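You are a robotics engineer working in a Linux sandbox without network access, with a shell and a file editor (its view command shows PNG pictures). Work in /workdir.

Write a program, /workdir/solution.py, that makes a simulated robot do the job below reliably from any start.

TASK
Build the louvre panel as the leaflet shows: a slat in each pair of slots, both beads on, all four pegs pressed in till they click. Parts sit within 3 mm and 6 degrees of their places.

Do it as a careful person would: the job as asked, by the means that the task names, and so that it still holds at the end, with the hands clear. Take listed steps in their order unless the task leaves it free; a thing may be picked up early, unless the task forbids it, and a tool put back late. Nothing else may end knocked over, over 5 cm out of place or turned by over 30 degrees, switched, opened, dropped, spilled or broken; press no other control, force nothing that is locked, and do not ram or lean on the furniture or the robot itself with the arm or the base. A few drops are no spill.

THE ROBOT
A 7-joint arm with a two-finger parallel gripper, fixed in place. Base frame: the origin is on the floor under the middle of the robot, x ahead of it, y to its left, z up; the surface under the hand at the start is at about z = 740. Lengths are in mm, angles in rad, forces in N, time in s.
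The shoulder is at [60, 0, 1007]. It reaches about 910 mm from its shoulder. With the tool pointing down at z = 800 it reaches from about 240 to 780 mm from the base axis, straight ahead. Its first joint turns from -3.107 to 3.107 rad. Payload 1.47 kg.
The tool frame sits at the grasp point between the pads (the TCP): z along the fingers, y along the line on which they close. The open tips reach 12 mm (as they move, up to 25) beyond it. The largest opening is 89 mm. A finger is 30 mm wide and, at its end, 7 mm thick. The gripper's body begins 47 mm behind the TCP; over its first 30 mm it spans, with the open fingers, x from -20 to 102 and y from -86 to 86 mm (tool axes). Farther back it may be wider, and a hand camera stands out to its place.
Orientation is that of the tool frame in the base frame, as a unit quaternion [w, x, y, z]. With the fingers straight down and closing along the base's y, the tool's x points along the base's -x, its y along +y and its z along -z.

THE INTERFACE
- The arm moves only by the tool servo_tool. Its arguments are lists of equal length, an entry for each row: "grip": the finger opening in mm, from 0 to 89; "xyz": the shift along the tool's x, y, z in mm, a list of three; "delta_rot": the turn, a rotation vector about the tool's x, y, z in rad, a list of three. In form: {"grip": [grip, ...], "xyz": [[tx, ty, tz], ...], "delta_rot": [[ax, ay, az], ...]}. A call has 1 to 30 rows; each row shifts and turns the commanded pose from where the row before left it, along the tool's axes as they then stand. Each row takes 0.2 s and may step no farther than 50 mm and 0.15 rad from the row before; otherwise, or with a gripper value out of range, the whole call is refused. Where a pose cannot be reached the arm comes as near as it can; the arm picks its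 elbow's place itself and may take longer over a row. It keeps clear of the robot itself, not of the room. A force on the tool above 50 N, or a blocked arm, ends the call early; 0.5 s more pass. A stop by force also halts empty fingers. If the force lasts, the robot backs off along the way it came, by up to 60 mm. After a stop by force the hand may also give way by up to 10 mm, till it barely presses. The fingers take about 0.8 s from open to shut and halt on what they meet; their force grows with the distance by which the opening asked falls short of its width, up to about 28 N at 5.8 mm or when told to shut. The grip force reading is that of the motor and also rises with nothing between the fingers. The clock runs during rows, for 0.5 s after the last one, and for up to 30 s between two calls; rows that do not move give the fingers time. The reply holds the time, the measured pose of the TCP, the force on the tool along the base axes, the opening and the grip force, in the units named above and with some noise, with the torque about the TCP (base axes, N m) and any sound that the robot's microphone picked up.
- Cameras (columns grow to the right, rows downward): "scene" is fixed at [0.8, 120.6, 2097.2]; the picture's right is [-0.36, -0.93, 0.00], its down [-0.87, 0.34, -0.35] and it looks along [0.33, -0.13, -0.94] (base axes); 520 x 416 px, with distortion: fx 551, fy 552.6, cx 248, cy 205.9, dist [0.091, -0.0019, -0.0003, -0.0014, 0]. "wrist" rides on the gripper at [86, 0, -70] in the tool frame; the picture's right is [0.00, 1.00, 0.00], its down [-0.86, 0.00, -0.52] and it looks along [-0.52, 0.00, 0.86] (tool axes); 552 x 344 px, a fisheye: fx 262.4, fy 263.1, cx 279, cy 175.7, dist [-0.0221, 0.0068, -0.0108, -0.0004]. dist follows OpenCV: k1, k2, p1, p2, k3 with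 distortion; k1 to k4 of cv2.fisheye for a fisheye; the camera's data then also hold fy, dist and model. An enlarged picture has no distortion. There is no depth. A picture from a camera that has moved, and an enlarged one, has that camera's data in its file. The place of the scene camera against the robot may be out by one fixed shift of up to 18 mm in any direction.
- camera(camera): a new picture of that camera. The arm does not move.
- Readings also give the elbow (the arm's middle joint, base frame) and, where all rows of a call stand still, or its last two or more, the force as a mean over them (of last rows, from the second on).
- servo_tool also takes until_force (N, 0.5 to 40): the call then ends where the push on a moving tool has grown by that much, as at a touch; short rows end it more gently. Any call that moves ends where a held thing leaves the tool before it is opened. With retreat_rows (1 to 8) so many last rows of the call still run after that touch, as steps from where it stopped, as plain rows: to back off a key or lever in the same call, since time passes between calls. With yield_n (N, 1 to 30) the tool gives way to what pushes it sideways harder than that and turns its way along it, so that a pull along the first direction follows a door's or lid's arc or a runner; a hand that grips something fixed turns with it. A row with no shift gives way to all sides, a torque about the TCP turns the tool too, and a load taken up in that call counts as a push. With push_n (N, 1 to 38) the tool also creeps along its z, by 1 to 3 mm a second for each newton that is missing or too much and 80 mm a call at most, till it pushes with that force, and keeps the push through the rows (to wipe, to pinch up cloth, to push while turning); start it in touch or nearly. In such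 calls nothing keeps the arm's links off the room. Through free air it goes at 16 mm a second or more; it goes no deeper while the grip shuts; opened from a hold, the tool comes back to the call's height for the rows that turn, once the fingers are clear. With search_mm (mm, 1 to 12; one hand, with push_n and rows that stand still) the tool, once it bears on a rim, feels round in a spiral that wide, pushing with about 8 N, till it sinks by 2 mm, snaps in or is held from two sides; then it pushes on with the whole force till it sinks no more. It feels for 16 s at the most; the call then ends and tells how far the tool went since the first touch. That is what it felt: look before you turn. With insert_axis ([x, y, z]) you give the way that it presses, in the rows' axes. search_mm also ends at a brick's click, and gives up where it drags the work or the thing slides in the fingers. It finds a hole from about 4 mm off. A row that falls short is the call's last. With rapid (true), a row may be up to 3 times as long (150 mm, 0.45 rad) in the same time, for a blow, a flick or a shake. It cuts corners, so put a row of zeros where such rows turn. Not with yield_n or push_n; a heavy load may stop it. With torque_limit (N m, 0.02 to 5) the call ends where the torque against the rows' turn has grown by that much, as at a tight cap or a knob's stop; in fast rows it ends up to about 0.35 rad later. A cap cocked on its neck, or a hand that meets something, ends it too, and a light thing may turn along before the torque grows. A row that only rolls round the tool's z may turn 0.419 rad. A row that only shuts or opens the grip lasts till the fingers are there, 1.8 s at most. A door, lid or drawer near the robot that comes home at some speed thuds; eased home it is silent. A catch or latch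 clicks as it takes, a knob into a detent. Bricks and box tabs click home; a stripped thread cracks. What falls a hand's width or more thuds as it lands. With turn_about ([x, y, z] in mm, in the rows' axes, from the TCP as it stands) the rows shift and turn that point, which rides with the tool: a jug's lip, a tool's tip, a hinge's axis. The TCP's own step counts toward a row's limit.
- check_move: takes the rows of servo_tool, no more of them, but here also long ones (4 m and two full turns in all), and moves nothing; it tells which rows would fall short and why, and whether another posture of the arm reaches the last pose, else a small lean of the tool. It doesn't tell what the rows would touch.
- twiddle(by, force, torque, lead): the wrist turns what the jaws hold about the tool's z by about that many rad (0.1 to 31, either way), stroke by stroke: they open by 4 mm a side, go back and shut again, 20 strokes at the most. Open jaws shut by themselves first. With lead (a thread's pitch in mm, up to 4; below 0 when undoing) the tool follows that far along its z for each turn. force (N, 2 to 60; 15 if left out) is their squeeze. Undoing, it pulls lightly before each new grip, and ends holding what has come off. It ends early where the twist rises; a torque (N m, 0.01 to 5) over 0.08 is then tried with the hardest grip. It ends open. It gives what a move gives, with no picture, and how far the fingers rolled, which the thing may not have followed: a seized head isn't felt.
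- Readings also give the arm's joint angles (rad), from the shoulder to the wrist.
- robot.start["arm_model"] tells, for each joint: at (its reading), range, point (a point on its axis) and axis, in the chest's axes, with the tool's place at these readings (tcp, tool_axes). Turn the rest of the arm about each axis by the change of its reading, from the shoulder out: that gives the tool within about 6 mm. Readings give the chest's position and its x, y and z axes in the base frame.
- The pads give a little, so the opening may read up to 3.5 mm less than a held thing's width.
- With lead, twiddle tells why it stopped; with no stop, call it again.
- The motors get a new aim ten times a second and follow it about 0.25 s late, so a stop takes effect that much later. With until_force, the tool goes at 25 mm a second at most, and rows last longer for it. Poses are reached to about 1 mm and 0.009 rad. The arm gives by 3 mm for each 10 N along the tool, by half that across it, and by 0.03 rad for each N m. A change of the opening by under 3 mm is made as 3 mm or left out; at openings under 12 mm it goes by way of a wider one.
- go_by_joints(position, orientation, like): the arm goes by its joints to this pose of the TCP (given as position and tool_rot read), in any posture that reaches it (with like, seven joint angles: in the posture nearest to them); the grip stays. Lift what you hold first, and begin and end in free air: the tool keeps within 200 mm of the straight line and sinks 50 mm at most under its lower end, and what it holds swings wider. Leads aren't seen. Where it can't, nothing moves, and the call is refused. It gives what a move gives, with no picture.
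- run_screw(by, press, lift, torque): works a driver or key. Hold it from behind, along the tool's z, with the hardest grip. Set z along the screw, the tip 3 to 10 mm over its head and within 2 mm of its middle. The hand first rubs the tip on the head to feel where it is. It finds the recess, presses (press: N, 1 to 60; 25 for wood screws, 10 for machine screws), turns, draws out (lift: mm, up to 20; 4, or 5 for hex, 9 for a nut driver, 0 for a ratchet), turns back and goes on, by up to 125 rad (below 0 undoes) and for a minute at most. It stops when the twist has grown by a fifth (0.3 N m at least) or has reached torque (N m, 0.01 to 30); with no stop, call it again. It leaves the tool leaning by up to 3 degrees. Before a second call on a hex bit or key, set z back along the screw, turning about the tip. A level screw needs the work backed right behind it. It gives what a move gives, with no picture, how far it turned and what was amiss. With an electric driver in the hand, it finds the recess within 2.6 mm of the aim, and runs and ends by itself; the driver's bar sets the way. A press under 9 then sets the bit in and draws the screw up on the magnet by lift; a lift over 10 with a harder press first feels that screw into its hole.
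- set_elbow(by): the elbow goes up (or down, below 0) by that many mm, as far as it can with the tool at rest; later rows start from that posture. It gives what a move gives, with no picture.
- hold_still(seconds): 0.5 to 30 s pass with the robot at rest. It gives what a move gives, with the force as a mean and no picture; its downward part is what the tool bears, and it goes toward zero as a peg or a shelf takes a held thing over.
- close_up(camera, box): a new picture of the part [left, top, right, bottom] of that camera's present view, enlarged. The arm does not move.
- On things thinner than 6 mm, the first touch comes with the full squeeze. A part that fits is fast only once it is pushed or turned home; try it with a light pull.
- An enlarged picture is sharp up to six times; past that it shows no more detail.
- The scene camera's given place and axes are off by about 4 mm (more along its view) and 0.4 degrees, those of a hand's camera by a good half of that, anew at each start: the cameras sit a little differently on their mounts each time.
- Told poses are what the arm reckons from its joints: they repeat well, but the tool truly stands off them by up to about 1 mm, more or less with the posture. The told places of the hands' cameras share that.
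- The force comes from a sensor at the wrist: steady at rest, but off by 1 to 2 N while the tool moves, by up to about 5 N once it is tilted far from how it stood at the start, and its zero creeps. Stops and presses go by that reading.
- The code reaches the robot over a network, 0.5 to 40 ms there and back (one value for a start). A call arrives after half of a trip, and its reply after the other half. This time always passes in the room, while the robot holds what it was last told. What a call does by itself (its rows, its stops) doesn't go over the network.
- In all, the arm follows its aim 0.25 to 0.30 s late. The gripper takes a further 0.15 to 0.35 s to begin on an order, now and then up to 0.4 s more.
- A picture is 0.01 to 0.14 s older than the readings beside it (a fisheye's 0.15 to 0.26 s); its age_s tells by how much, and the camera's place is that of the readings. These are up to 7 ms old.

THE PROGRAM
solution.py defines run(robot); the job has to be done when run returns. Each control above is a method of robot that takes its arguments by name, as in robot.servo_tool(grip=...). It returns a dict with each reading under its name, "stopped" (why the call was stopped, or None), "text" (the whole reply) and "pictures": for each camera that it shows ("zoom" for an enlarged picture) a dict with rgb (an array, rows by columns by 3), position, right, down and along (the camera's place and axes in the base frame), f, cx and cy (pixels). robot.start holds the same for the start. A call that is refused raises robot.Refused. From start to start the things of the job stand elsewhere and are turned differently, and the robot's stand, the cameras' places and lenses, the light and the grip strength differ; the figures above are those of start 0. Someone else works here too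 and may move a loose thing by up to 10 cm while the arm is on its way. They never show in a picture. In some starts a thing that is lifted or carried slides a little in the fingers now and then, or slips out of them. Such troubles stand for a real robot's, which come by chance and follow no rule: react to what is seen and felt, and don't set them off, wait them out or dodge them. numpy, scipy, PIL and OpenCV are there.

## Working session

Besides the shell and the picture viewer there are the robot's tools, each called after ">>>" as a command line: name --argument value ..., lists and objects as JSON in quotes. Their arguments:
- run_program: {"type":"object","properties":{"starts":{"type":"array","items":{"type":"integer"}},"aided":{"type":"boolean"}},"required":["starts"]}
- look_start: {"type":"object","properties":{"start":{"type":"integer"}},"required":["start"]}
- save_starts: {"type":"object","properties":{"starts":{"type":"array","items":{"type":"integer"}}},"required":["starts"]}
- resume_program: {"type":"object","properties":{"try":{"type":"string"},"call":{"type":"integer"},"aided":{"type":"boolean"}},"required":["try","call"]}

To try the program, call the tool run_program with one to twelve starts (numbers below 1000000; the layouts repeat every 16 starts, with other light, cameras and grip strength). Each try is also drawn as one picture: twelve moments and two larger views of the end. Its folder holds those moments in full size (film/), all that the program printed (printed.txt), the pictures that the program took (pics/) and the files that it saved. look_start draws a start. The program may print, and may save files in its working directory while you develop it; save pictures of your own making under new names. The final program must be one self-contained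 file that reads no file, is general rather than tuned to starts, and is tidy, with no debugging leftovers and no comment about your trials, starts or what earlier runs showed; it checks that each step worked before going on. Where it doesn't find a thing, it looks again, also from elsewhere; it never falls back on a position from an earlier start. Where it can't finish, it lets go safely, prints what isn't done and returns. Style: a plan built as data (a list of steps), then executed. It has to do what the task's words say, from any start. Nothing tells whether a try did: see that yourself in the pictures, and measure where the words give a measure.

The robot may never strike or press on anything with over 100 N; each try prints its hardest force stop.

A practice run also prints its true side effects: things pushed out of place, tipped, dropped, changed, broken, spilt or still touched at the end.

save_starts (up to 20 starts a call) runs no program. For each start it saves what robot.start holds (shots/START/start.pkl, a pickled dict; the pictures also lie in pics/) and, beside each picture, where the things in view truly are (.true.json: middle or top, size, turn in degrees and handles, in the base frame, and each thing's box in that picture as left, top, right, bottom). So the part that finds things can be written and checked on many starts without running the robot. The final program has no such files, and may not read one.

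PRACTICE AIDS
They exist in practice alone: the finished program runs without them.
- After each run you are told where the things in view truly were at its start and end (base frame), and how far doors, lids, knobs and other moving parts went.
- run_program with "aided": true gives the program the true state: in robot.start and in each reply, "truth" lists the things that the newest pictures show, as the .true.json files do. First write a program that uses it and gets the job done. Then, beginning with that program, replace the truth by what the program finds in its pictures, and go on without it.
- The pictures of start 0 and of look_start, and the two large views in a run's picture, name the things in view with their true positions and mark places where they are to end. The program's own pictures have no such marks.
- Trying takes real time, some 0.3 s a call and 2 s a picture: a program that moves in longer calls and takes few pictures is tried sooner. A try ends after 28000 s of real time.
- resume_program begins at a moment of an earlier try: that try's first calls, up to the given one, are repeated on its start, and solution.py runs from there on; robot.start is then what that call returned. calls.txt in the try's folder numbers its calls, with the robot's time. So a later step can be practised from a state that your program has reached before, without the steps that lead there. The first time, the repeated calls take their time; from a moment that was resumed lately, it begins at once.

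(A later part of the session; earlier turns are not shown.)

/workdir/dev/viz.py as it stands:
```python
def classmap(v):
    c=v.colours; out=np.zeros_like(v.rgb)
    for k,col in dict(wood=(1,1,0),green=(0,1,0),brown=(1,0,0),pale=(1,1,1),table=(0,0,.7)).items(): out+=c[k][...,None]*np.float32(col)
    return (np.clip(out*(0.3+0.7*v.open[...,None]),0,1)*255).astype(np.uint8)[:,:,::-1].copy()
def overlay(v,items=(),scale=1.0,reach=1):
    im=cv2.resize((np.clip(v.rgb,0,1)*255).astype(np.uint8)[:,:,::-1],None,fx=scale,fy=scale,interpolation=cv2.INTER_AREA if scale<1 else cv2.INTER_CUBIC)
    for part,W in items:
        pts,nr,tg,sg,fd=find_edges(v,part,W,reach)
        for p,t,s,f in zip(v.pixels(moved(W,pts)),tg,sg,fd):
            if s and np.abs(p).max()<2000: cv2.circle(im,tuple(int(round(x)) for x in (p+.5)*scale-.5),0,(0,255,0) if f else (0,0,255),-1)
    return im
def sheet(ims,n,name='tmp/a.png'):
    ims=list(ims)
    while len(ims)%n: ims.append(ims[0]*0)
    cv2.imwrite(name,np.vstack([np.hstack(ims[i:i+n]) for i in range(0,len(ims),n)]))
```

```bash
cd /workdir && cat src/60_worker.py
```

```text
# ------------------------------------------------------ moving and handling

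class Grasp:
    """A way to take a thing: the tool's pose, the width between the pads and the opening before."""

    def __init__(self, tool, width, opening):
        self.tool, self.width, self.opening = tool, width, opening


def pinch(point, closing, tilt, width, on_pad=(0.0, 0.0)):
    """The tool's pose for a pinch from above, tilted about the closing line to raise the camera.

    The point comes to lie on the pads at on_pad: so far along the tool's x and so far behind the tips.
    """
    upright = pose_yz(point, level(closing), -Z)
    return upright @ turn(Y, tilt) @ shift(-on_pad[0], 0, on_pad[1] - tip_reach(width))


def bar_grasps(part, where, closing, rooms, depths, tilts, alongs):
    """Pinches that close along an axis of a slat or bead, however it lies."""
    half = part.vertices.max(0)
    width = 2 * half @ closing
    for room, depth, tilt, along, side, end in itertools.product(rooms, depths, tilts, alongs, (1, -1), (1, -1)):
        inward = np.cross(end * X, side * closing)
        sunk = depth - half @ abs(inward) - PAD_HALF * abs(np.sin(tilt * DEG))
        tool = where @ pose_yz(0, side * closing, inward) @ shift(along, 0, sunk) @ turn(Y, tilt * DEG)
        if tool[2, 2] < -0.45:
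            yield Grasp(tool @ shift(z=-tip_reach(width)), width, width + room)


def slides(thing, table_z):
    """Shifts of a thing, each with poses of the shut fingers: behind its end to push it, then on it to drag it."""
    ends = thing.core()[[0, -1]]
    for distance, (back, front) in itertools.product((40, 60, 80), (ends, ends[::-1])):
        along = level(front - back)
        across, point = np.cross(Z, along), back - along * (PAD_HALF + 9)
        point[2] = max(point[2] - 3, table_z + 1.5)
        yield along * distance, [pinch(point + aside * across, side * across, 0, 0)
                                 for aside in (0, 5, -5) for side in (1, -1)]
    on_top = [pinch(thing.where[:3, 3], closing, tilt, 0, (-PAD_HALF * np.sign(tilt), 0))
              for tilt in (0, 25 * DEG) for closing in np.roll(turned([(0, 1)]), -9, 0)]
    for way in turned([(0, 20), (0, 35), (0, 55), (0, 80)]):
        yield way, on_top


def raised(where, height):
    return shift(z=height) @ where


def backed(tool, distance):
    """The tool's pose so far up along the plane of its pads."""
    return pose(distance * unit(Z - tool[:3, 1] * tool[2, 1])) @ tool


class Worker:
    """Looks, travels, takes things and lays them down."""

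    def __init__(self, robot):
        self.arm = Arm(robot)
        self.eye = Eye(robot, self.arm)
        self.bench = Bench()
        self.solve = self.arm.kinematics.solve
        self.held = None  # a Thing in the tool's axes
        self.held_width = 0.0
        self.taken_from = None  # the held part's pose at the grasp
        self.last_seen = None  # the part in work, as last known
        self.missing = []  # parts that went astray, each with a point to look for it at
        self.blocked = []  # poses of the tool that it could not get to

    # Keeping clear.

    def gap(self, tools, opening, obstacles, load=None):
        """The least distance of the hand and its load from the obstacles, over several poses."""
        skin = hand_skin(round(opening))
        if load:
            skin = np.vstack([skin, moved(load.where, load.part.skin)])
        least = np.inf
        for tool in tools:
            points = moved(tool, skin)
            for box in obstacles:
                near = points[points[:, 2] < box.top + 40]
                if len(near) and box.distance(tool[:3, 3]) < 350:
                    least = min(least, box.distance(near).min())
        return least

    def arm_is_clear(self, joints, obstacles):
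        _, points, _ = self.arm.kinematics.forward(joints)
        links = np.vstack([np.linspace(points[3], points[5], 6), points[6]])
        return min(box.distance(links).min() for box in obstacles) > 85

    def can_reach(self, *tools, without=None):
        postures = (self.solve(tool) for tool in tools)
        obstacles = self.bench.obstacles(without)
        return all(joints is not None and self.arm_is_clear(joints, obstacles) for joints in postures)

    def swing_is_clear(self, first, last):
        obstacles = self.bench.obstacles() + [self.bench.clutter()]
        way = np.linspace(first, last, 3 + int(np.abs(last - first).max() / 0.12))
        tools = [self.arm.kinematics.forward(joints)[0] for joints in way]
        return (self.gap(tools, self.arm.width, obstacles, self.held) > 10
                and all(self.arm_is_clear(joints, obstacles[:-1]) for joints in way))

    def over(self, tool, height):
        """A pose that much higher, drawn toward the robot where the arm is too short."""
        inward = level(self.arm.kinematics.shoulder - tool[:3, 3])
        for pull in (0, 0.2, 0.5):
            higher = pose(height * (Z + pull * inward)) @ tool
            joints = self.solve(higher)
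            if joints is not None:
                return higher, joints
        return None, None

    def travel(self, goal):
        """Goes to a pose in free air: up as far as needed, across by the joints, and down."""
        arm = self.arm
        for rise, fall in sorted(itertools.product((0, 20, 45, 90, 160, 260), repeat=2), key=sum):
            start, first = self.over(arm.aim, rise) if rise else (arm.aim, arm.joints)
            end, last = self.over(goal, fall)
            if first is None or last is None or not self.swing_is_clear(first, last):
                continue
            if rise:
                self.go(start)
            if not arm.swing(end, last):
                self.check_load()
                self.go(end)
            if fall:
                self.go(goal)
            return
        raise Trouble("no clear way to the next pose")

    def go(self, goal, step=15.0):
        """A straight move through free air."""
        went = self.arm.line(goal, step)
        self.check_load()
        if not went or apart(self.arm.at, goal)[0] > 4:
            self.arm.aim = self.arm.at
            raise Trouble("a move fell short")

    def check_load(self):
        if self.held:
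            before, now = self.last_seen, Thing(self.held.part, self.arm.at @ self.held.where)
            self.last_seen = now
            if self.arm.width < self.held_width - 3:
                count = int(1.5 + np.linalg.norm(now.place - before.place) / 170)
                self.missing += [(now.part, point) for point in np.linspace(now.place, before.place, count)]
                self.held = self.last_seen = None
                raise Trouble(f"the {now.part.name} left the fingers")

    # Looking.

    def look_at(self, target, distance, angles):
        """Brings the camera over a point, at the first (yaw, pitch) that the arm can take."""
        if self.arm.opening != WIDE_OPEN and not self.held:
            self.arm.grip(WIDE_OPEN)
        for yaw, pitch in angles:
            tool = self.eye.tool_for(target, yaw, pitch * DEG, distance)
            if self.can_reach(tool) and self.gap([tool], WIDE_OPEN, self.bench.obstacles()) > 15:
                self.travel(tool)
                return True
        return False

    def bearing(self, point):
        return heading(point - self.arm.kinematics.shoulder)

    def look_over(self, point, yaw=0.0):
        """Takes stock around a point from close above."""
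        yaws = self.bearing(point) + yaw + np.array([0, 50, -50, 100, -100]) * DEG
        if not self.look_at(point, 290, [(yaw, pitch) for pitch in (-5, -20, 12, 28) for yaw in yaws]):
            return []
        return self.bench.take_stock(self.eye.view(Eye.MEDIUM), point, 230)

    def views_around(self, point):
        """Views of a point from three sides."""
        views, bearing, target = [], self.bearing(point), self.bench.on_table(point) + Z * 20
        for side in (1, 0, -1):
            angles = [(bearing + side * yaw * DEG, pitch)
                      for yaw, pitch in ((100, -20), (70, -22), (-60, 15), (-35, 25), (-20, 35))]
            if self.look_at(target, 290, angles):
                views.append(self.eye.view(Eye.MEDIUM))
        return views

    def search(self, part, point):
        """Takes stock around a point from three sides. Gives a part that lies there in no usual way, or None."""
        bench = self.bench
        for is_last in (False, True):
            views, known = self.views_around(point), list(bench.loose)
            seen = [thing for view in views for thing in bench.take_stock(view, point, 230)]
            if part is PEG or len(views) < 2:
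                break
            rivals = [thing for thing in known + seen if thing.part is part and thing.sure]
            for thing in set(rivals) - set(known):
                gaps = np.array([np.linalg.norm(thing.place - other.place) for other in rivals])
                thing.sure = ((gaps < 3.5).sum() >= max(2, (gaps < 14).sum())
                              or sum(np.linalg.norm(thing.place - other.place) < 2.5 for other in seen) >= 3)
            where, score = find_stray(views, part, bench.on_table(point), bench.obstacles())
            print('stray found', score, where)  #dev
            if score < 0.46:
                break
            if is_last or np.linalg.norm((where[:3, 3] - point)[:2]) < 40:
                return Thing(part, where) if score > 0.69 else None
            point = where[:3, 3]
        return None

    def look_at_panel(self, yaw=0.0):
        """A view of the panel from above, and its open holes."""
        frame = self.bench.frame
        yaw += heading(frame[:3, 1] * np.sign(frame[:3, 1] @ frame[:3, 3]))
        target = moved(pose(frame[:3, 3]) @ turn(Z, yaw), -62 * X)
        if not self.look_at(target, 265, [(yaw, pitch) for pitch in (-18, -30, -5, 8)]):
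            raise Trouble("no place to see the panel from")
        view = self.eye.view(Eye.MEDIUM)
        return view, self.bench.follow_frame(view)

    def overview(self, bearing, reach):
        """A wide picture from high up, and the point of the table at its middle."""
        target = self.bench.on_table(moved(pose(self.arm.kinematics.shoulder) @ turn(Z, bearing), X * reach))
        if not self.look_at(target, 470, [(bearing, pitch) for pitch in (0, 12, -12, 25)]):
            raise Trouble("no place to look from")
        return self.eye.picture(Eye.WIDE), target

    def sightings(self, part):
        """Yields loose things of a kind, each just seen from close by; looks around when they run out."""
        bench = self.bench
        middle = self.bearing(bench.frame[:3, 3])

        def rank(thing):
            return (0, apart(thing.where, bench.frame)[0]) if thing.sure else (1, -thing.grade)

        for yaw, reach in ((0, None), (45, 520), (-45, 640)):
            for side in (-75, -35, 0, 35, 75) if reach else ():
                picture, target = self.overview(middle + side * DEG, reach)
                bench.take_stock(View(picture, self.eye, self.arm.width), target, 480)
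            visited = []
            for _ in range(6):
                clues = [thing for thing in bench.loose if thing.part is part and bench.is_resting(thing, 3)
                         and all(np.linalg.norm(thing.place - place) > (15 if thing.sure else 60) for place in visited)]
                if not clues:
                    break
                clue = min(clues, key=rank)
                visited.append(clue.place)
                seen = self.look_over(clue.place, yaw * DEG)
                bench.forget(clue)
                yield from sorted((thing for thing in seen if thing.part is part and thing.sure), key=rank)

    # Handling.

    def usable(self, thing, grasps, least=0.7):
        """Yields the grasps that are in reach and have room, the tight ones last."""
        table, *others = self.bench.obstacles(without=thing)
        tight = []
        for grasp in grasps:
            way = [backed(grasp.tool, distance) for distance in (0, 12, 25, HOVER)]
            if any(np.abs((tool - grasp.tool) @ [0, 0, 25, 1]).max() < 4 for tool in self.blocked):
                continue
            if self.gap(way[:1], grasp.width, [table]) < 0.3 or self.gap(way[:1], grasp.opening, others) < least:
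                continue
            room = self.gap(way, grasp.opening, others)
            if room > least and self.can_reach(way[0], way[-1], without=thing):
                if room > 3:
                    yield grasp
                else:
                    tight.append((room, grasp))
        yield from (grasp for _, grasp in sorted(tight, key=lambda pair: -pair[0]))

    def find_again(self, thing):
        """A thing as a close look shows it, if the camera can see it from here."""
        view = self.eye.view_of(moved(thing.where, thing.part.skin))
        view.cover(self.bench.taller_than(thing))
        if thing.part is PEG and view.sees(thing.core()).mean() < 0.5:
            return thing
        now = measure(view, thing.part, thing.where, np.eye(3), (2, 2, 0, 0, 0, 0.04), (4, 2, 1))
        distance, angle = apart(now.where, thing.where)
        least_grade, within = {SLAT: (0.5, 5), BEAD: (0.2, 3.5), PEG: (0.3, 3.5)}[thing.part]
        if now.grade < least_grade or distance > within or angle > 0.2:
            raise Trouble(f"the {thing.part.name} is no longer where it was")
        return now

    def take(self, thing, grasp):
        """Goes over a thing, sees that it is still there, grips it and lifts it."""
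        arm, part = self.arm, thing.part
        hold, is_resting = inverse(grasp.tool) @ thing.where, self.bench.is_resting(thing, 0.5)
        arm.grip(grasp.opening + 20)
        self.travel(backed(grasp.tool, HOVER))
        self.bench.forget(thing)
        self.last_seen = thing
        if is_resting:
            thing = self.find_again(thing)
        tool = thing.where @ inverse(hold)
        arm.opening = grasp.opening
        self.go(backed(tool, HOVER - 5), step=1)
        if not arm.line(tool, step=4, touch=5) and apart(arm.at, tool)[0] > 2.5:
            self.blocked.append(grasp.tool)
            raise Trouble(f"the fingers met something over the {part.name}")
        if is_resting:
            self.find_again(thing)
        arm.grip(0)
        if not -4 < arm.width - grasp.width < 2:
            arm.grip(grasp.opening)
            raise Trouble(f"the fingers missed the {part.name}")
        offset = nudge(step_between(arm.at, tool) * [1, 0, 1, 0, 1, 0])
        self.held, self.held_width = Thing(part, offset @ hold), arm.width
        self.taken_from, self.blocked = thing.where, []
        self.bench.note_slot(thing)
        self.go(backed(arm.aim, HOVER), step=6)

    def check_hold(self):
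        """Measures how the held part sits between the pads."""
        part, hold = self.held.part, self.held.where
        view = self.eye.view_of(moved(self.arm.at @ hold, part.skin))
        view.colours["pale"] = np.minimum(view.colours["pale"] + view.colours["wood"], 1)  # tinted by the frame
        self.check_load()
        guess = view.tool @ hold
        now = measure(view, part, guess, view.tool[:3, :3], (5, 0.3, 3, 0.003, 0.1, 0.003), (8, 4, 1.5, 0.8))
        if not now.sure or apart(now.where, guess)[1] > 1:
            raise Trouble(f"the {part.name} cannot be made out in the fingers")
        self.held = Thing(part, inverse(view.tool) @ now.where)

    def tool_at(self, where):
        """The tool's pose that puts the held part at a pose."""
        return where @ inverse(self.held.where)

    def bring(self, where):
        """Carries the held part to a pose in free air and sees how it sits in the fingers by then."""
        self.travel(self.tool_at(where))
        self.check_hold()

    def poke(self, point, closing, offset):
        """Brings the shut finger tips to an offset from a point; gives the tool's pose with them on the point."""
        for side in (1, -1):
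            tool = pinch(point, side * closing, 0, 0)
            if self.can_reach(tool, pose(offset) @ tool):
                self.arm.grip(0)
                self.travel(pose(offset) @ tool)
                return tool
        raise Trouble("the place to press is out of reach")

    def withdraw(self):
        """Backs the fingers up and away along their pads, gently at first."""
        sag = max(0.0, self.arm.at[2, 3] - self.arm.aim[2, 3])
        self.go(raised(backed(self.arm.aim, 6), sag), step=2)
        self.go(backed(self.arm.aim, HOVER - 6), step=8)

    def let_go(self, room):
        self.check_load()
        self.held = None
        self.arm.grip(self.held_width + room)
        self.withdraw()

    def lay(self, where):
        """Lays the held part down at a pose, feeling to either side for a slot of the rack; gives it as it lies."""
        part = self.held.part
        self.travel(backed(self.tool_at(where), HOVER))
        for aside in (0, 2, -2, 4, -4) if part is SLAT and abs(where[2, 1]) < 0.1 else (0,):
            thing = Thing(part, where @ shift(y=aside))
            tool = self.tool_at(thing.where)
            if aside:
                self.go(raised(tool, self.arm.at[2, 3] - tool[2, 3] + 10), step=3)
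            self.arm.line(tool, step=2, touch=4)
            self.check_load()
            if self.arm.at[2, 3] - tool[2, 3] < 9.5:
                break
        self.let_go(10)
        self.last_seen = None
        self.bench.loose.append(thing)
        return thing

    def recover(self):
        """After a trouble: frees the hand and puts back what it holds."""
        if self.gap([self.arm.at], self.arm.width, [self.bench.clutter()], self.held) < 20:
            self.withdraw()
        if self.held:
            places = [self.taken_from] + self.bench.rack_places(None) * (self.held.part is SLAT)
            self.lay(next((where for where in places if self.can_reach(
                self.tool_at(where), backed(self.tool_at(where), HOVER))), self.taken_from))

    def set_down(self):
        """The last resort: lowers what the hand holds onto whatever lies beneath, and lets go."""
        if self.held:
            self.arm.line(raised(self.arm.aim, self.bench.table_z - self.arm.aim[2, 3]), step=3, touch=4)
            self.let_go(10)

    def stand_back(self):
        """Takes the open hand up and away from the work."""
        self.recover()
        if self.bench.frame is not None:
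            self.look_at_panel()

    def plan_move(self, thing, grasps, places, without=None):
        """One of these grasps and one of these poses that the thing can be moved by and to, or None."""
        grasps = list(itertools.islice(self.usable(without or thing, grasps), 8))
        for where in places if grasps else ():
            for grasp in grasps:
                release = Grasp(raised(where @ inverse(thing.where) @ grasp.tool, 6), grasp.width, grasp.width + 10)
                if any(self.usable(without or thing, [release])):
                    return grasp, where
        return None

    def move(self, thing, grasps, places):
        """Moves a thing if that can be planned; gives it as it then lies, or None."""
        plan = self.plan_move(thing, grasps, places)
        if not plan:
            return None
        self.take(thing, plan[0])
        return self.lay(plan[1])

    def bare_places(self, thing):
        """Yields poses in which a thing lies flat on bare table, the nearest first."""
        taken = cKDTree(self.bench.taken_spots(thing))
        spots = self.bench.grid + Z * self.bench.table_z
        reach = np.linalg.norm((spots - self.arm.kinematics.shoulder)[:, :2], axis=1)
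        spots = spots[(taken.query(spots)[0] > 55) & (reach > 310) & (reach < 640)]
        rest = thing.part.rests[-1]
        up = rest[2, :3] * np.copysign(1, rest[2, :3] @ thing.where[2, :3])
        flat = pose(axes=Rotation.align_vectors([Z], [thing.where[:3, :3] @ up])[0].as_matrix() @ thing.where[:3, :3])
        while len(spots):
            nearest = spots[np.linalg.norm(spots - thing.place, axis=1).argmin()]
            spots = spots[np.linalg.norm(spots - nearest, axis=1) > 50]
            for yaw in sorted(range(-180, 180, 20), key=abs):
                where = pose(nearest + rest[:3, 3]) @ turn(Z, yaw * DEG) @ flat
                if taken.query(moved(where, thing.part.skin))[0].min() > 32:
                    yield where

    def plan_slide(self, thing, grasps):
        """A pose of the shut fingers and a shift, by which a thing gets to where one of these grasps has room."""
        skin, others = moved(thing.where, thing.part.skin), self.bench.obstacles(without=thing)[1:]

        def room(way):
            return min(box.distance(skin + way).min() for box in others)

        for way, tools in slides(thing, self.bench.table_z):
            if (min(room(way * share) for share in (0.25, 0.5, 1)) > min(room(0), 0) - 2
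                    and any(self.usable(thing, [Grasp(pose(way) @ g.tool, g.width, g.opening) for g in grasps], 4))):
                for touch in self.usable(thing, [Grasp(tool, 0, 0) for tool in tools]):
                    path = [pose(way * share) @ touch.tool for share in np.linspace(0, 1, 9)]
                    if self.gap(path, 0, others) > 0.3 and self.can_reach(path[-1]):
                        return touch.tool, way
        return None

    def slide(self, thing, grasps):
        """Slides a thing that these grasps have no room at, if that can be planned."""
        arm, plan = self.arm, self.plan_slide(thing, grasps)
        if not plan:
            return False
        tool, way = plan
        print('drag', way, tool[:3, 3] - thing.place)  #dev
        arm.grip(0)
        self.travel(raised(tool, HOVER))
        self.bench.forget(thing)
        self.last_seen = Thing(thing.part, pose(way) @ thing.where)
        if not arm.line(tool, step=2, touch=3):
            arm.line(raised(arm.aim, -2))
        arm.line(pose(way) @ arm.aim, step=2, touch=12)
        print('dragged', arm.force)  #dev
        arm.line(pose(-2 * unit(way)) @ arm.aim)
        self.withdraw()
        self.look_over(self.last_seen.place)
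        return True

    def move_clear(self, thing, grasps, next_grasps_of=None):
        """Moves a thing to bare table, where the next grasps have ample room. Slides one that cannot be gripped."""
        grasps = list(grasps)
        if not any(self.usable(thing, grasps)):
            return self.slide(thing, grasps)
        places = (where for where in self.bare_places(thing)
                  if not next_grasps_of or any(self.usable(thing, next_grasps_of(where), 6)))
        return self.move(thing, grasps, places)

    def fetch(self, part, grasps_of, rearrange):
        """Takes up a loose part by one of these grasps. One that they do not fit is first rearranged."""
        for _ in range(6):
            for thing in self.sightings(part):
                for grasp in self.usable(thing, grasps_of(thing.where)):
                    return self.take(thing, grasp)
                if rearrange(thing):
                    break
            else:
                break
        hints = sorted((thing for thing in self.bench.loose if thing.part is part), key=lambda thing: -thing.grade)
        self.missing += [(part, thing.place) for thing in hints[:3]] + [(part, self.bench.frame[:3, 3])]
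        raise Trouble(f"no {part.name} is to be had")
```

```bash
cd /workdir && cat dev/lg.sh dev/sum.sh dev/ev.sh; ALL=1 dev/lg.sh 048_start3020 225 256
```

```text
#!/bin/bash
# lg.sh run [from] [to] : condensed log
f=$(LC_ALL=C ls /workdir/runs/$1*/log.txt | head -1)
awk -v a=${2:-0} -v b=${3:-99999} '{n=substr($1,2)+0} (substr($0,1,1)!="[")||(n>=a&&n<=b)' $f | if [ -n "$ALL" ]; then cat; else grep -v -e '\. servo' -e '\. go_by' -e ' stock ' -e 'measure find_again'; fi | grep -v '\. hold_' | sed "s/{'stops so far[^}]*}//" | cut -c1-${W:-200} | head -${N:-70}
#!/bin/bash
for r in /workdir/runs/$1*; do echo "$(basename $r): $(grep -e == -e "Not done" -e "is built" $r/log.txt | tail -1)"; grep -e Trouble -e Error -e thud -e 'passed its limit' $r/log.txt | grep -v "check failed" | cut -c1-${W:-130} | head -${N:-7} | sed 's/^/    /'; done
#!/bin/bash
for r in /workdir/runs/$1*; do echo "$(basename $r)"; grep -e Trouble -e Error -e DROP -e drag -e 'stray found' -e '==' $r/log.txt | grep -v "check failed" | sed -E 's/stray found (.{4}).*/found \1/; s/Trouble:? /!/; s/== fit //' | cut -c1-70 | head -${N:-45} | tr '\n' ';'; echo; done
[226] measure find_again slat grade 0.86 [0.09 0.01 0. ] [ 0. 0. -0.] true-fit [-0.8 -0.2 -0.2] tilt 0
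[227] . servo t 334.3 [478.0, 489.3, 794.4] F [-0.3, 0.3, 0.1] w 6.7   
[228] . servo t 336.7 [477.8, 489.3, 845.2] F [-0.3, 0.3, -0.1] w 6.7   
[229] . servo t 337.8 [478.0, 489.4, 864.4] F [-0.6, 0.2, -0.2] w 6.7   
[230] . go_by t 340.8 [424.5, -104.2, 861.4] F [-0.2, 0.1, 0.0] w 6.7   
[231] . servo t 341.7 [424.5, -104.1, 841.4] F [0.0, 0.4, 0.2] w 6.7   
[233] measure check_hold slat grade 0.90 [-0.58 -0.06 -0.3 ] [-0.17 0.4 -0.07] true-fit [ 0.4 0.5 -0.3] tilt 34
[235] follow [-0.13 -0.2 ] -0.03 [(0, [-0.0, 0.0]), (1, [-0.4, -0.1]), (3, [0.0, 0.0])]
[236] . servo t 345.5 [446.0, -94.0, 826.2] F [-0.2, 0.3, 0.0] w 6.7   
[237] . servo t 349.5 [446.1, -79.7, 805.6] F [-0.2, 0.1, 0.2] w 6.7 touch  
[238] . servo t 350.3 [446.4, -78.9, 804.5] F [-0.5, -0.2, 0.1] w 6.7 touch  
[238] slat in 25.5 24.894894290304272
[239] . servo t 351.4 [446.8, -79.1, 804.9] F [0.4, 0.3, 1.7] w 12.8   
[240] . servo t 352.8 [446.5, -82.2, 809.2] F [-0.3, 0.4, 0.0] w 12.8   
[241] . servo t 354.6 [444.3, -107.3, 845.3] F [-0.4, 0.2, 0.2] w 12.8   
[242] . servo t 356.2 [444.7, -107.6, 845.3] F [-0.1, 0.4, 0.2] w 88.7   
[243] . go_by t 358.3 [405.8, 63.1, 937.8] F [-0.3, 0.1, 0.2] w 88.7   
[245] follow [-0.08 0.45] 0.03 [(0, [-0.0, 0.1]), (1, [0.1, -0.0]), (2, [-0.0, 0.1]), (3, [-0.0, -0.0])]
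[245] slat pale 1.0
[246] . servo t 361.0 [405.9, 62.7, 937.6] F [-0.5, 0.1, 0.0] w 0.0   
[247] . go_by t 363.1 [445.9, -81.1, 836.0] F [-0.4, 0.4, 0.1] w 0.0   
[248] . servo t 367.1 [447.4, -56.7, 802.3] F [-0.3, 0.3, 0.2] w 0.0 touch  
[249] . servo t 369.1 [446.9, -52.0, 798.5] F [0.4, 0.3, 1.4] w 0.0 touch stopped in row 8: the force on the tool passed its limit at 221 N (the readings are from after the stop) 
[249] slat pushed True -0.7560261240483896 [0.4 0.3 1.4]
[250] . servo t 370.5 [447.1, -52.0, 805.6] F [-0.4, 0.3, 0.1] w 0.0   
[251] . servo t 372.3 [447.1, -52.2, 849.5] F [-0.4, 0.4, 0.1] w 0.0   
[251] == fit bead 1
[252] . servo t 374.1 [447.2, -52.2, 849.7] F [-0.4, 0.4, -0.1] w 88.4   
[253] . go_by t 376.5 [694.5, -284.2, 934.0] F [-0.5, 0.3, 0.2] w 88.4   
[255] stock 255 0.6s ['bead [ 713 -293 747] 0.98']
[256] . servo t 379.6 [694.4, -284.2, 934.0] F [-0.5, 0.2, 0.2] w 55.7   
```

```bash
cd /workdir && grep -H "passed its limit" runs/*/log.txt | cut -c1-230; echo; grep -h "slat pushed" runs/04[4-8]*/log.txt | wc -l; grep -h "slat in" runs/04[78]*/log.txt | awk '{printf "%s ", $4} NR%7==0{print ""}' | head -30; ls runs/048_start3020/ runs/048_start3020/film
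```

```text
runs/015_start8/log.txt:[114] . servo t 483.1 [418.4, 78.3, 825.3] F [-2.1, 0.0, 2.1] w 0.0  stopped in row 2: the force on the tool passed its limit at 50 N (the readings are from after the stop) {'heard': 'snap', 'stops so far':
runs/016_start14/log.txt:[216] . servo t 333.0 [545.5, -155.9, 799.2] F [1.1, -0.9, 2.5] w 0.0  stopped in row 2: the force on the tool passed its limit at 50 N (the readings are from after the stop) 
runs/029_start39/log.txt:[432] . servo t 631.3 [537.3, -558.0, 777.0] F [-0.1, -0.6, 0.8] w 0.0  stopped in row 1: the force on the tool passed its limit at 50 N (the readings are from after the stop) 
runs/029_start40/log.txt:[492] . servo t 859.3 [540.7, 183.9, 777.6] F [1.7, 1.6, 0.8] w 0.0 touch stopped in row 14: the force on the tool passed its limit at 50 N (the readings are from after the stop) 
runs/029_start40/log.txt:[521] . servo t 928.5 [537.2, 183.3, 777.8] F [-0.2, 1.8, 4.2] w 0.0 touch stopped in row 14: the force on the tool passed its limit at 50 N (the readings are from after the stop) 
runs/029_start40/log.txt:[579] . servo t 1069.5 [542.1, 183.6, 777.8] F [1.6, 1.2, 0.9] w 0.0 touch stopped in row 14: the force on the tool passed its limit at 50 N (the readings are from after the stop) 
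runs/029_start40/log.txt:[637] . servo t 1208.1 [544.0, 183.7, 778.0] F [1.0, 2.4, 1.3] w 1.8 touch stopped in row 14: the force on the tool passed its limit at 50 N (the readings are from after the stop) 
runs/029_start40/log.txt:[995] . servo t 1890.9 [565.1, 184.1, 777.2] F [0.6, 1.6, 2.2] w 0.0 touch stopped in row 19: the force on the tool passed its limit at 50 N (the readings are from after the stop) 
runs/029_start40/log.txt:[1024] . servo t 1960.3 [575.7, 183.0, 777.3] F [1.1, 1.4, 1.9] w 0.0 touch stopped in row 20: the force on the tool passed its limit at 50 N (the readings are from after the stop) 
runs/029_start40/log.txt:[1093] . servo t 2122.7 [554.2, 183.4, 778.5] F [1.6, 0.5, 0.7] w 0.7 touch stopped in row 12: the force on the tool passed its limit at 50 N (the readings are from after the stop) 
runs/029_start40/log.txt:[1153] . servo t 2263.2 [522.6, 185.3, 778.6] F [1.3, 3.2, 1.9] w 7.3 touch stopped in row 3: the force on the tool passed its limit at 50 N (the readings are from after the stop) 
runs/029_start40/log.txt:[1193] . servo t 2358.6 [555.3, 183.3, 778.3] F [-0.4, -0.6, 5.1] w 1.8 touch stopped in row 12: the force on the tool passed its limit at 50 N (the readings are from after the stop) 
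runs/029_start40/log.txt:[1285] . servo t 2516.2 [523.9, 184.4, 777.7] F [0.7, 2.4, 2.9] w 0.0 touch stopped in row 2: the force on the tool passed its limit at 50 N (the readings are from after the stop) 
runs/029_start40/log.txt:[1325] . servo t 2611.8 [559.5, 182.4, 777.8] F [1.2, 1.5, 1.5] w 0.0 touch stopped in row 12: the force on the tool passed its limit at 50 N (the readings are from after the stop) 
runs/029_start42/log.txt:[130] . servo t 212.0 [547.7, 131.2, 798.4] F [-0.3, 0.0, 0.8] w 0.0 touch stopped in row 21: the force on the tool passed its limit at 50 N (the readings are from after the stop) 
runs/036_start1036/log.txt:[358] . servo t 522.6 [448.9, -18.2, 798.6] F [0.2, 0.2, 0.1] w 0.0 touch stopped in row 21: the force on the tool passed its limit at 50 N (the readings are from after the stop) 
runs/044_start1009/log.txt:[539] . servo t 788.3 [542.2, 202.6, 825.7] F [-0.5, -0.4, 0.9] w 0.0  stopped in row 2: the force on the tool passed its limit at 50 N (the readings are from after the stop) {'heard': 'snap'}
runs/044_start1030/log.txt:[212] . servo t 306.2 [459.1, -103.1, 798.8] F [-0.3, 0.0, 0.9] w 0.0 touch stopped in row 21: the force on the tool passed its limit at 50 N (the readings are from after the stop) 
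runs/048_start3020/log.txt:[249] . servo t 369.1 [446.9, -52.0, 798.5] F [0.4, 0.3, 1.4] w 0.0 touch stopped in row 8: the force on the tool passed its limit at 221 N (the readings are from after the stop) 
runs/048_start3022/log.txt:[280] . servo t 401.8 [544.2, -153.6, 797.7] F [-0.3, 0.7, 1.2] w 0.0 touch stopped in row 8: the force on the tool passed its limit at 50 N (the readings are from after the stop) 

91
-1.5 -1.5 -1.5 -1.5 -1.5 3.5 25.5 
-1.5 -1.5 -1.5 -1.5 -1.5 3.5 20.5 
-1.5 -1.5 -1.5 -1.5 -1.5 4.5 24.5 
-1.5 -1.5 -1.5 -1.5 -1.5 3.5 24.5 
-1.5 -1.5 -1.5 -1.5 -1.5 2.5 24.5 
-1.5 -1.5 -1.5 -1.5 -1.5 5.5 25.5 
-1.5 -1.5 -1.5 -1.5 -1.5 2.5 25.5 
-1.5 -1.5 -1.5 -1.5 -1.5 -0.5 22.5 
-1.5 -1.5 -1.5 -1.5 -1.5 3.5 25.5 
-1.5 -1.5 -1.5 -1.5 -1.5 4.5 24.5 
-1.5 -1.5 -1.5 -1.5 -1.5 4.5 21.5 
-1.5 -1.5 -1.5 -1.5 -1.5 4.5 25.5 
-1.5 -1.5 -1.5 -1.5 -1.5 2.5 27 
-1.5 -1.5 -1.5 -1.5 -1.5 3.5 24.5 
-1.5 -1.5 -1.5 -1.5 -1.5 3.5 24.5 
-1.5 -1.5 -1.5 -1.5 -1.5 2.5 24.5 
-1.5 -1.5 -1.5 -1.5 -1.5 -1.5 -1.5 
-1.5 3.5 25.5 -1.5 -1.5 -1.5 -1.5 
-1.5 4.5 25.5 -1.5 -1.5 -1.5 -1.5 
-1.5 5.5 26.5 -1.5 -1.5 -1.5 -1.5 
-1.5 3.5 25.5 -1.5 -1.5 -1.5 -1.5 
-1.5 2.5 24.5 -1.5 -1.5 -1.5 -1.5 
-1.5 3.5 24.5 -1.5 -1.5 -1.5 -1.5 
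-1.5 3.5 25.5 runs/048_start3020/:
calls.txt
film
film.png
log.txt
pics
printed.txt
solution.py
views.pkl

runs/048_start3020/film:
00_0s.png
01_48s.png
02_69s.png
03_103s.png
04_149s.png
05_188s.png
06_265s.png
07_332s.png
08_457s.png
09_628s.png
10_697s.png
11_778s.png
```

```bash
cd /workdir && ALL=1 dev/lg.sh 048_start3022 262 284; sed -n '245,252p' runs/048_start3020/calls.txt | cut -c1-400; cat dev/debug.py | head -120
```

```text
[262] . servo t 374.3 [518.2, -203.2, 841.2] F [0.7, -0.3, -0.4] w 6.7   
[264] measure check_hold slat grade 0.94 [0.35 0.12 0.02] [ 0.3 0.35 -0.37] true-fit [ 0.5 -1.6 -0.6] tilt 36
[266] follow [ 0.06 -1.23] -0.05 [(1, [0.7, 0.0]), (3, [-0.1, -0.0])]
[267] . servo t 378.0 [538.0, -194.4, 826.6] F [0.6, -0.7, -0.5] w 6.7   
[268] . servo t 381.9 [539.2, -180.4, 806.2] F [0.4, -1.7, -0.6] w 6.7 touch  
[269] . servo t 382.7 [539.1, -178.5, 803.2] F [0.4, -1.2, -0.6] w 6.7 touch  
[269] slat in 24.5 23.546686107531716
[270] . servo t 384.4 [539.3, -178.6, 803.7] F [1.3, -0.8, 1.5] w 12.8   
[271] . servo t 385.6 [539.4, -182.6, 808.1] F [0.5, -0.5, -0.6] w 12.8   
[272] . servo t 387.3 [535.7, -207.6, 844.5] F [0.6, -0.7, -0.3] w 12.8   
[273] . servo t 389.1 [536.0, -207.2, 844.3] F [0.5, -0.5, -0.5] w 88.4   
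[274] . go_by t 390.7 [508.9, -35.4, 937.6] F [0.3, 0.3, 0.6] w 88.8   
[276] follow [-0.08 1.16] 0.05 [(0, [-0.1, 0.2]), (1, [0.1, -0.1]), (2, [0.0, -0.0]), (3, [-0.1, 0.1])]
[276] slat pale 1.0
[277] . servo t 393.6 [508.5, -35.5, 936.9] F [0.0, 0.2, 0.3] w 0.0   
[278] . go_by t 395.8 [541.4, -182.2, 835.9] F [-0.5, 0.4, 0.3] w 0.0   
[279] . servo t 399.7 [543.6, -157.6, 801.8] F [-0.5, 0.3, 0.3] w 0.0 touch  
[280] . servo t 401.8 [544.2, -153.6, 797.7] F [-0.3, 0.7, 1.2] w 0.0 touch stopped in row 8: the force on the tool passed its limit at 50 N (the readings are from after the stop) 
[280] slat pushed True -1.0490341829597583 [-0.3 0.7 1.2]
[281] . servo t 403.1 [544.3, -154.2, 804.9] F [-0.4, 0.2, 0.1] w 0.0   
[282] . servo t 404.9 [544.5, -154.4, 849.2] F [-0.4, 0.2, 0.3] w 0.0   
[282] == fit bead 1
[283] . servo t 406.6 [544.0, -153.7, 849.3] F [-0.3, 0.3, 0.2] w 88.8   
[284] . go_by t 408.9 [493.2, -326.1, 932.5] F [0.0, 0.6, 0.3] w 88.8   
245 359.3 s close_up
246 361.0 s servo_tool
247 363.1 s go_by_joints
248 367.1 s servo_tool
249 369.1 s servo_tool
250 370.5 s servo_tool
251 372.3 s servo_tool
252 374.1 s servo_tool

# ---- dev only
import pickle, traceback, time, os
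np.set_printoptions(precision=2, suppress=True, linewidth=200)
_LOG=open('log.txt','w'); _VIEWS=[]; _N=[0]; _TRUTH=[None]
_STATES={}
def _state():
    w=_W[0]; b=w.bench; nm={id(v):k for k,v in globals().items() if isinstance(v,Part)}
    t=lambda x:(nm[id(x.part)],x.where,x.grade,x.sure)
    return dict(eye=(w.eye.mount,w.eye.correction,w.eye.balance,w.eye.count),aim=w.arm.aim,opening=w.arm.opening,table_z=b.table_z,frame=b.frame,leaflet=b.leaflet,
      loose=[t(x) for x in b.loose],fixed=[t(x) for x in b.fixed],built={k:t(x) for k,x in b.built.items()},is_table=np.packbits(b.is_table))
def print(*a):
    if a[0]=='==' and len(a)>1: _STATES[_N[0]]=dict(_state(),step=a[1])
    _LOG.write(f'[{_N[0]}] '+' '.join(' '.join(str(x).split()) for x in a)+'\n'); _LOG.flush()
class _Spy:
    def __init__(s,robot): s._r=robot; s.start=robot.start; s.Refused=robot.Refused
    def __getattr__(s,name):
        def call(**kw):
            try: r=getattr(s._r,name)(**kw)
            except s.Refused as e: print('  REFUSED',name,e); raise
            _N[0]+=1
            extra={k:v for k,v in r.items() if k not in('text','time_s','position','tool_rot','wrist_force','moment','width','gripper_force','joint angles','elbow',"joints allow a turn about the tool's z of",'chest position','chest axes','truth','pictures','stopped')}
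            if name=='close_up': _TRUTH[0]=r.get('truth'); r['pictures']['zoom']['call']=_N[0]; r['pictures']['zoom']['truth']=r.get('truth')
            elif name not in('hold_still','camera') or set(extra)-{'mean force','stops so far'}: print('  .',name[:5],'t',r.get('time_s'),r.get('position'),'F',r.get('wrist_force'),'w',r.get('width'),'touch' if 'until_force' in kw else '',(r['stopped'] or '').replace('the force on the tool changed by as much as was asked','TOUCHED').split('; the commanded')[0][:200],{k:v for k,v in extra.items() if not k.startswith(('stopped in','mean force','stops so far'))} or '')
            return r
        return call
_vinit=View.__init__
def _vi(s,picture,eye,opening):
    _vinit(s,picture,eye,opening); s.call=picture.get('call'); s.rec=dict(picture=dict(picture,rgb=cv2.imencode('.jpg',picture['rgb'],[cv2.IMWRITE_JPEG_QUALITY,97,cv2.IMWRITE_JPEG_SAMPLING_FACTOR,cv2.IMWRITE_JPEG_SAMPLING_FACTOR_444])[1]),mount=eye.mount,correction=eye.correction,balance=eye.balance,opening=opening,fits=[]); _VIEWS.append(s.rec)
View.__init__=_vi
_measure=measure
def measure(view,part,guess,axes,slack,*a):
    t=_measure(view,part,guess,axes,slack,*a); who=traceback.extract_stack()[-2].name
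    view.rec['fits'].append((who,part.name,guess,axes,slack,a,t.where,t.grade))
    if who not in('<listcomp>','take_stock','<genexpr>'):
        d=axes.T@(t.where[:3,3]-guess[:3,3]); rv=axes.T@Rotation.from_matrix(t.where[:3,:3]@guess[:3,:3].T).as_rotvec()/DEG
        tr=[x for x in (view.rec['picture'].get('truth') or []) if x['name'].endswith(part.name)]
        mid=moved(t.where,Z*13*(part is PEG)); e=''
        if tr: x=min(tr,key=lambda x:np.linalg.norm(mid-x['centre'])); e='true-fit %s tilt %s'%((axes.T@(x['centre']-mid)).round(1),x['tilt'])
        print(' measure',who,part.name,'grade %.2f'%t.grade,d,rv,e)
    return t
_stock=Bench.take_stock
def _ts(s,view,*a):
    t0=time.time(); seen=_stock(s,view,*a)
    print(' stock',view.call,'%.1fs'%(time.time()-t0),[f'{t.part.name}{"" if t.sure else "?"} {t.place.round().astype(int)} {t.grade:.2f}' for t in seen]); return seen
Bench.take_stock=_ts
_ff=Bench.follow_frame
def _ff2(s,view,*a):
    old=s.frame; r=_ff(s,view,*a); d=step_between(old,s.frame)
    print(' follow',d[:2],'%.2f'%(d[5]/DEG),[(i,(moved(inverse(s.frame),h)-FRAME_HOLES[i])[:2].round(1).tolist()) for i,h in r.items()]); return r
Bench.follow_frame=_ff2
_W=[]; _winit=Worker.__init__
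def _wi(s,robot): _winit(s,robot); _W.append(s)
Worker.__init__=_wi
_run=run
def run(robot):
    try: _run(_Spy(robot))
    except Exception: _LOG.write(traceback.format_exc())
    finally:
        b=_W[0].bench; print('frame',b.frame is not None and (b.frame[:3,3],heading(b.frame[:,0])/DEG),'cpu',time.process_time())
        pickle.dump(dict(views=_VIEWS,frame=b.frame,leaflet=b.leaflet,states=_STATES),open('views.pkl','wb')); _LOG.close()
```

```bash
cd /workdir && cat dev/load.py | head -60; grep -h "slat pushed" runs/04[4-8]*/log.txt | awk '{print $4,$5}' | sort -k2 -n | awk '{printf "%s %.1f; ", substr($1,1,1), $2}'; echo; ALL=1 dev/lg.sh 044_start1009 525 541
```

```text
import glob,pickle,sys,time
for f in sorted(glob.glob('/workdir/src/*.py')): exec(open(f).read())
exec(open('/workdir/dev/viz.py').read())
np.set_printoptions(precision=2,suppress=True,linewidth=200)
PARTS={p.name:p for p in (SLAT,BEAD,PEG,BLOCK,FRAME)}
class _E: pass
def mkview(rec):
    e=_E(); e.mount,e.correction,e.balance=rec['mount'],rec['correction'],rec['balance']
    p=dict(rec['picture']); p['rgb']=cv2.imdecode(p['rgb'],1)
    v=View(p,e,rec['opening']); v.rec=rec; v.call=p.get('call'); v.truth=p.get('truth'); return v
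def load(run):
    d=pickle.load(open(sorted(glob.glob(f'/workdir/runs/{run}*/views.pkl'))[0],'rb')); return d
def vat(d,call): return mkview(min(d['views'][::-1],key=lambda r:abs(r['picture'].get('call')-call)))
def mkbench(s):
    b=Bench(); b.table_z,b.frame,b.leaflet=s['table_z'],s['frame'],s['leaflet']
    def t(x): r=Thing(globals()[x[0]],x[1],x[2]); r.sure=x[3]; return r
    b.loose=[t(x) for x in s['loose']]; b.fixed=[t(x) for x in s['fixed']]; b.built={k:t(x) for k,x in s['built'].items()}
    b.is_table=np.unpackbits(s['is_table'])[:len(b.grid)].astype(bool); return b
def mkworker(s,start):
    st=pickle.load(open(f'/workdir/shots/{start%16}/start.pkl','rb'))
    class R: pass
    r=R(); r.start=st; r.camera=lambda **k: st
    w=Worker(r); w.bench=mkbench(s); w.eye.mount,w.eye.correction=s['eye'][:2]; return w
T -1.7; T -1.6; T -1.5; T -1.5; T -1.5; T -1.4; T -1.4; T -1.4; T -1.4; T -1.3; T -1.3; T -1.3; T -1.3; T -1.3; T -1.3; T -1.3; T -1.2; T -1.2; T -1.2; T -1.2; T -1.2; T -1.2; T -1.2; T -1.2; T -1.2; T -1.1; T -1.1; T -1.1; T -1.1; T -1.1; T -1.1; T -1.1; T -1.0; T -1.0; T -1.0; T -1.0; T -1.0; T -1.0; T -1.0; T -0.9; T -0.9; T -0.9; T -0.9; T -0.9; T -0.9; T -0.9; T -0.9; T -0.8; T -0.8; T -0.8; T -0.8; T -0.8; T -0.7; T -0.7; T -0.7; T -0.7; T -0.7; T -0.7; T -0.7; T -0.7; T -0.7; T -0.7; T -0.7; T -0.6; T -0.6; T -0.6; T -0.6; T -0.6; T -0.6; T -0.5; T -0.5; T -0.5; T -0.4; T -0.2; T -0.1; T 1.6; T 5.5; T 6.7; T 6.9; T 7.0; T 7.0; T 7.0; T 7.0; T 7.0; T 7.0; T 7.1; T 7.1; T 7.1; T 7.1; T 13.2; T 13.5; 
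[525] follow [-0.44 0.17] -0.02 [(2, [-0.0, -0.4]), (3, [0.0, 0.4])]
[525] peg brown [1. 1. 1. 1. 1. 1. 1.]
[526] . servo t 772.3 [430.8, 89.8, 938.4] F [0.1, 0.0, -0.1] w 0.0   
[527] . go_by t 774.6 [544.3, 201.7, 862.9] F [-0.1, -0.1, -0.1] w 0.0   
[528] . servo t 778.0 [544.6, 201.7, 839.2] F [0.1, -0.1, 0.3] w 0.0 touch stopped in row 14: TOUCHED 
[528] peg top 12.779779917753899
[529] . servo t 779.0 [544.7, 202.1, 838.3] F [0.1, 0.1, 2.3] w 0.0   
[530] . servo t 779.9 [545.1, 202.3, 837.1] F [-0.4, 0.2, 3.7] w 0.0   
[531] . servo t 780.8 [544.7, 202.7, 837.0] F [-0.5, 0.2, 6.5] w 0.0   
[532] . servo t 781.7 [546.0, 202.7, 836.8] F [-0.9, 0.3, 10.7] w 0.0   
[533] . servo t 782.7 [545.8, 202.9, 836.7] F [-0.7, -0.2, 12.0] w 0.0   
[534] . servo t 783.6 [546.0, 203.4, 836.0] F [-1.5, 0.0, 14.9] w 0.0   
[535] . servo t 784.5 [546.4, 203.3, 835.6] F [-2.1, -0.2, 17.8] w 0.0   
[536] . servo t 785.4 [546.4, 203.4, 834.8] F [-1.8, -0.2, 19.5] w 0.0   
[537] . servo t 786.4 [546.5, 203.4, 834.7] F [-2.7, -0.6, 22.6] w 0.0   
[538] . servo t 787.3 [546.3, 203.7, 834.4] F [-2.2, -0.4, 24.6] w 0.0   
[539] . servo t 788.3 [542.2, 202.6, 825.7] F [-0.5, -0.4, 0.9] w 0.0  stopped in row 2: the force on the tool passed its limit at 50 N (the readings are from after the stop) {'heard': 'snap'}
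[539] press [-2.42 0.25 -0.72] [-0.4 -0.3 1. ] 2
[540] . servo t 789.6 [542.2, 203.5, 832.0] F [0.1, 0.1, -0.3] w 0.0   
[541] . servo t 792.1 [542.5, 203.4, 874.6] F [0.3, 0.4, 0.2] w 0.0   
[541] == fit peg 3
```

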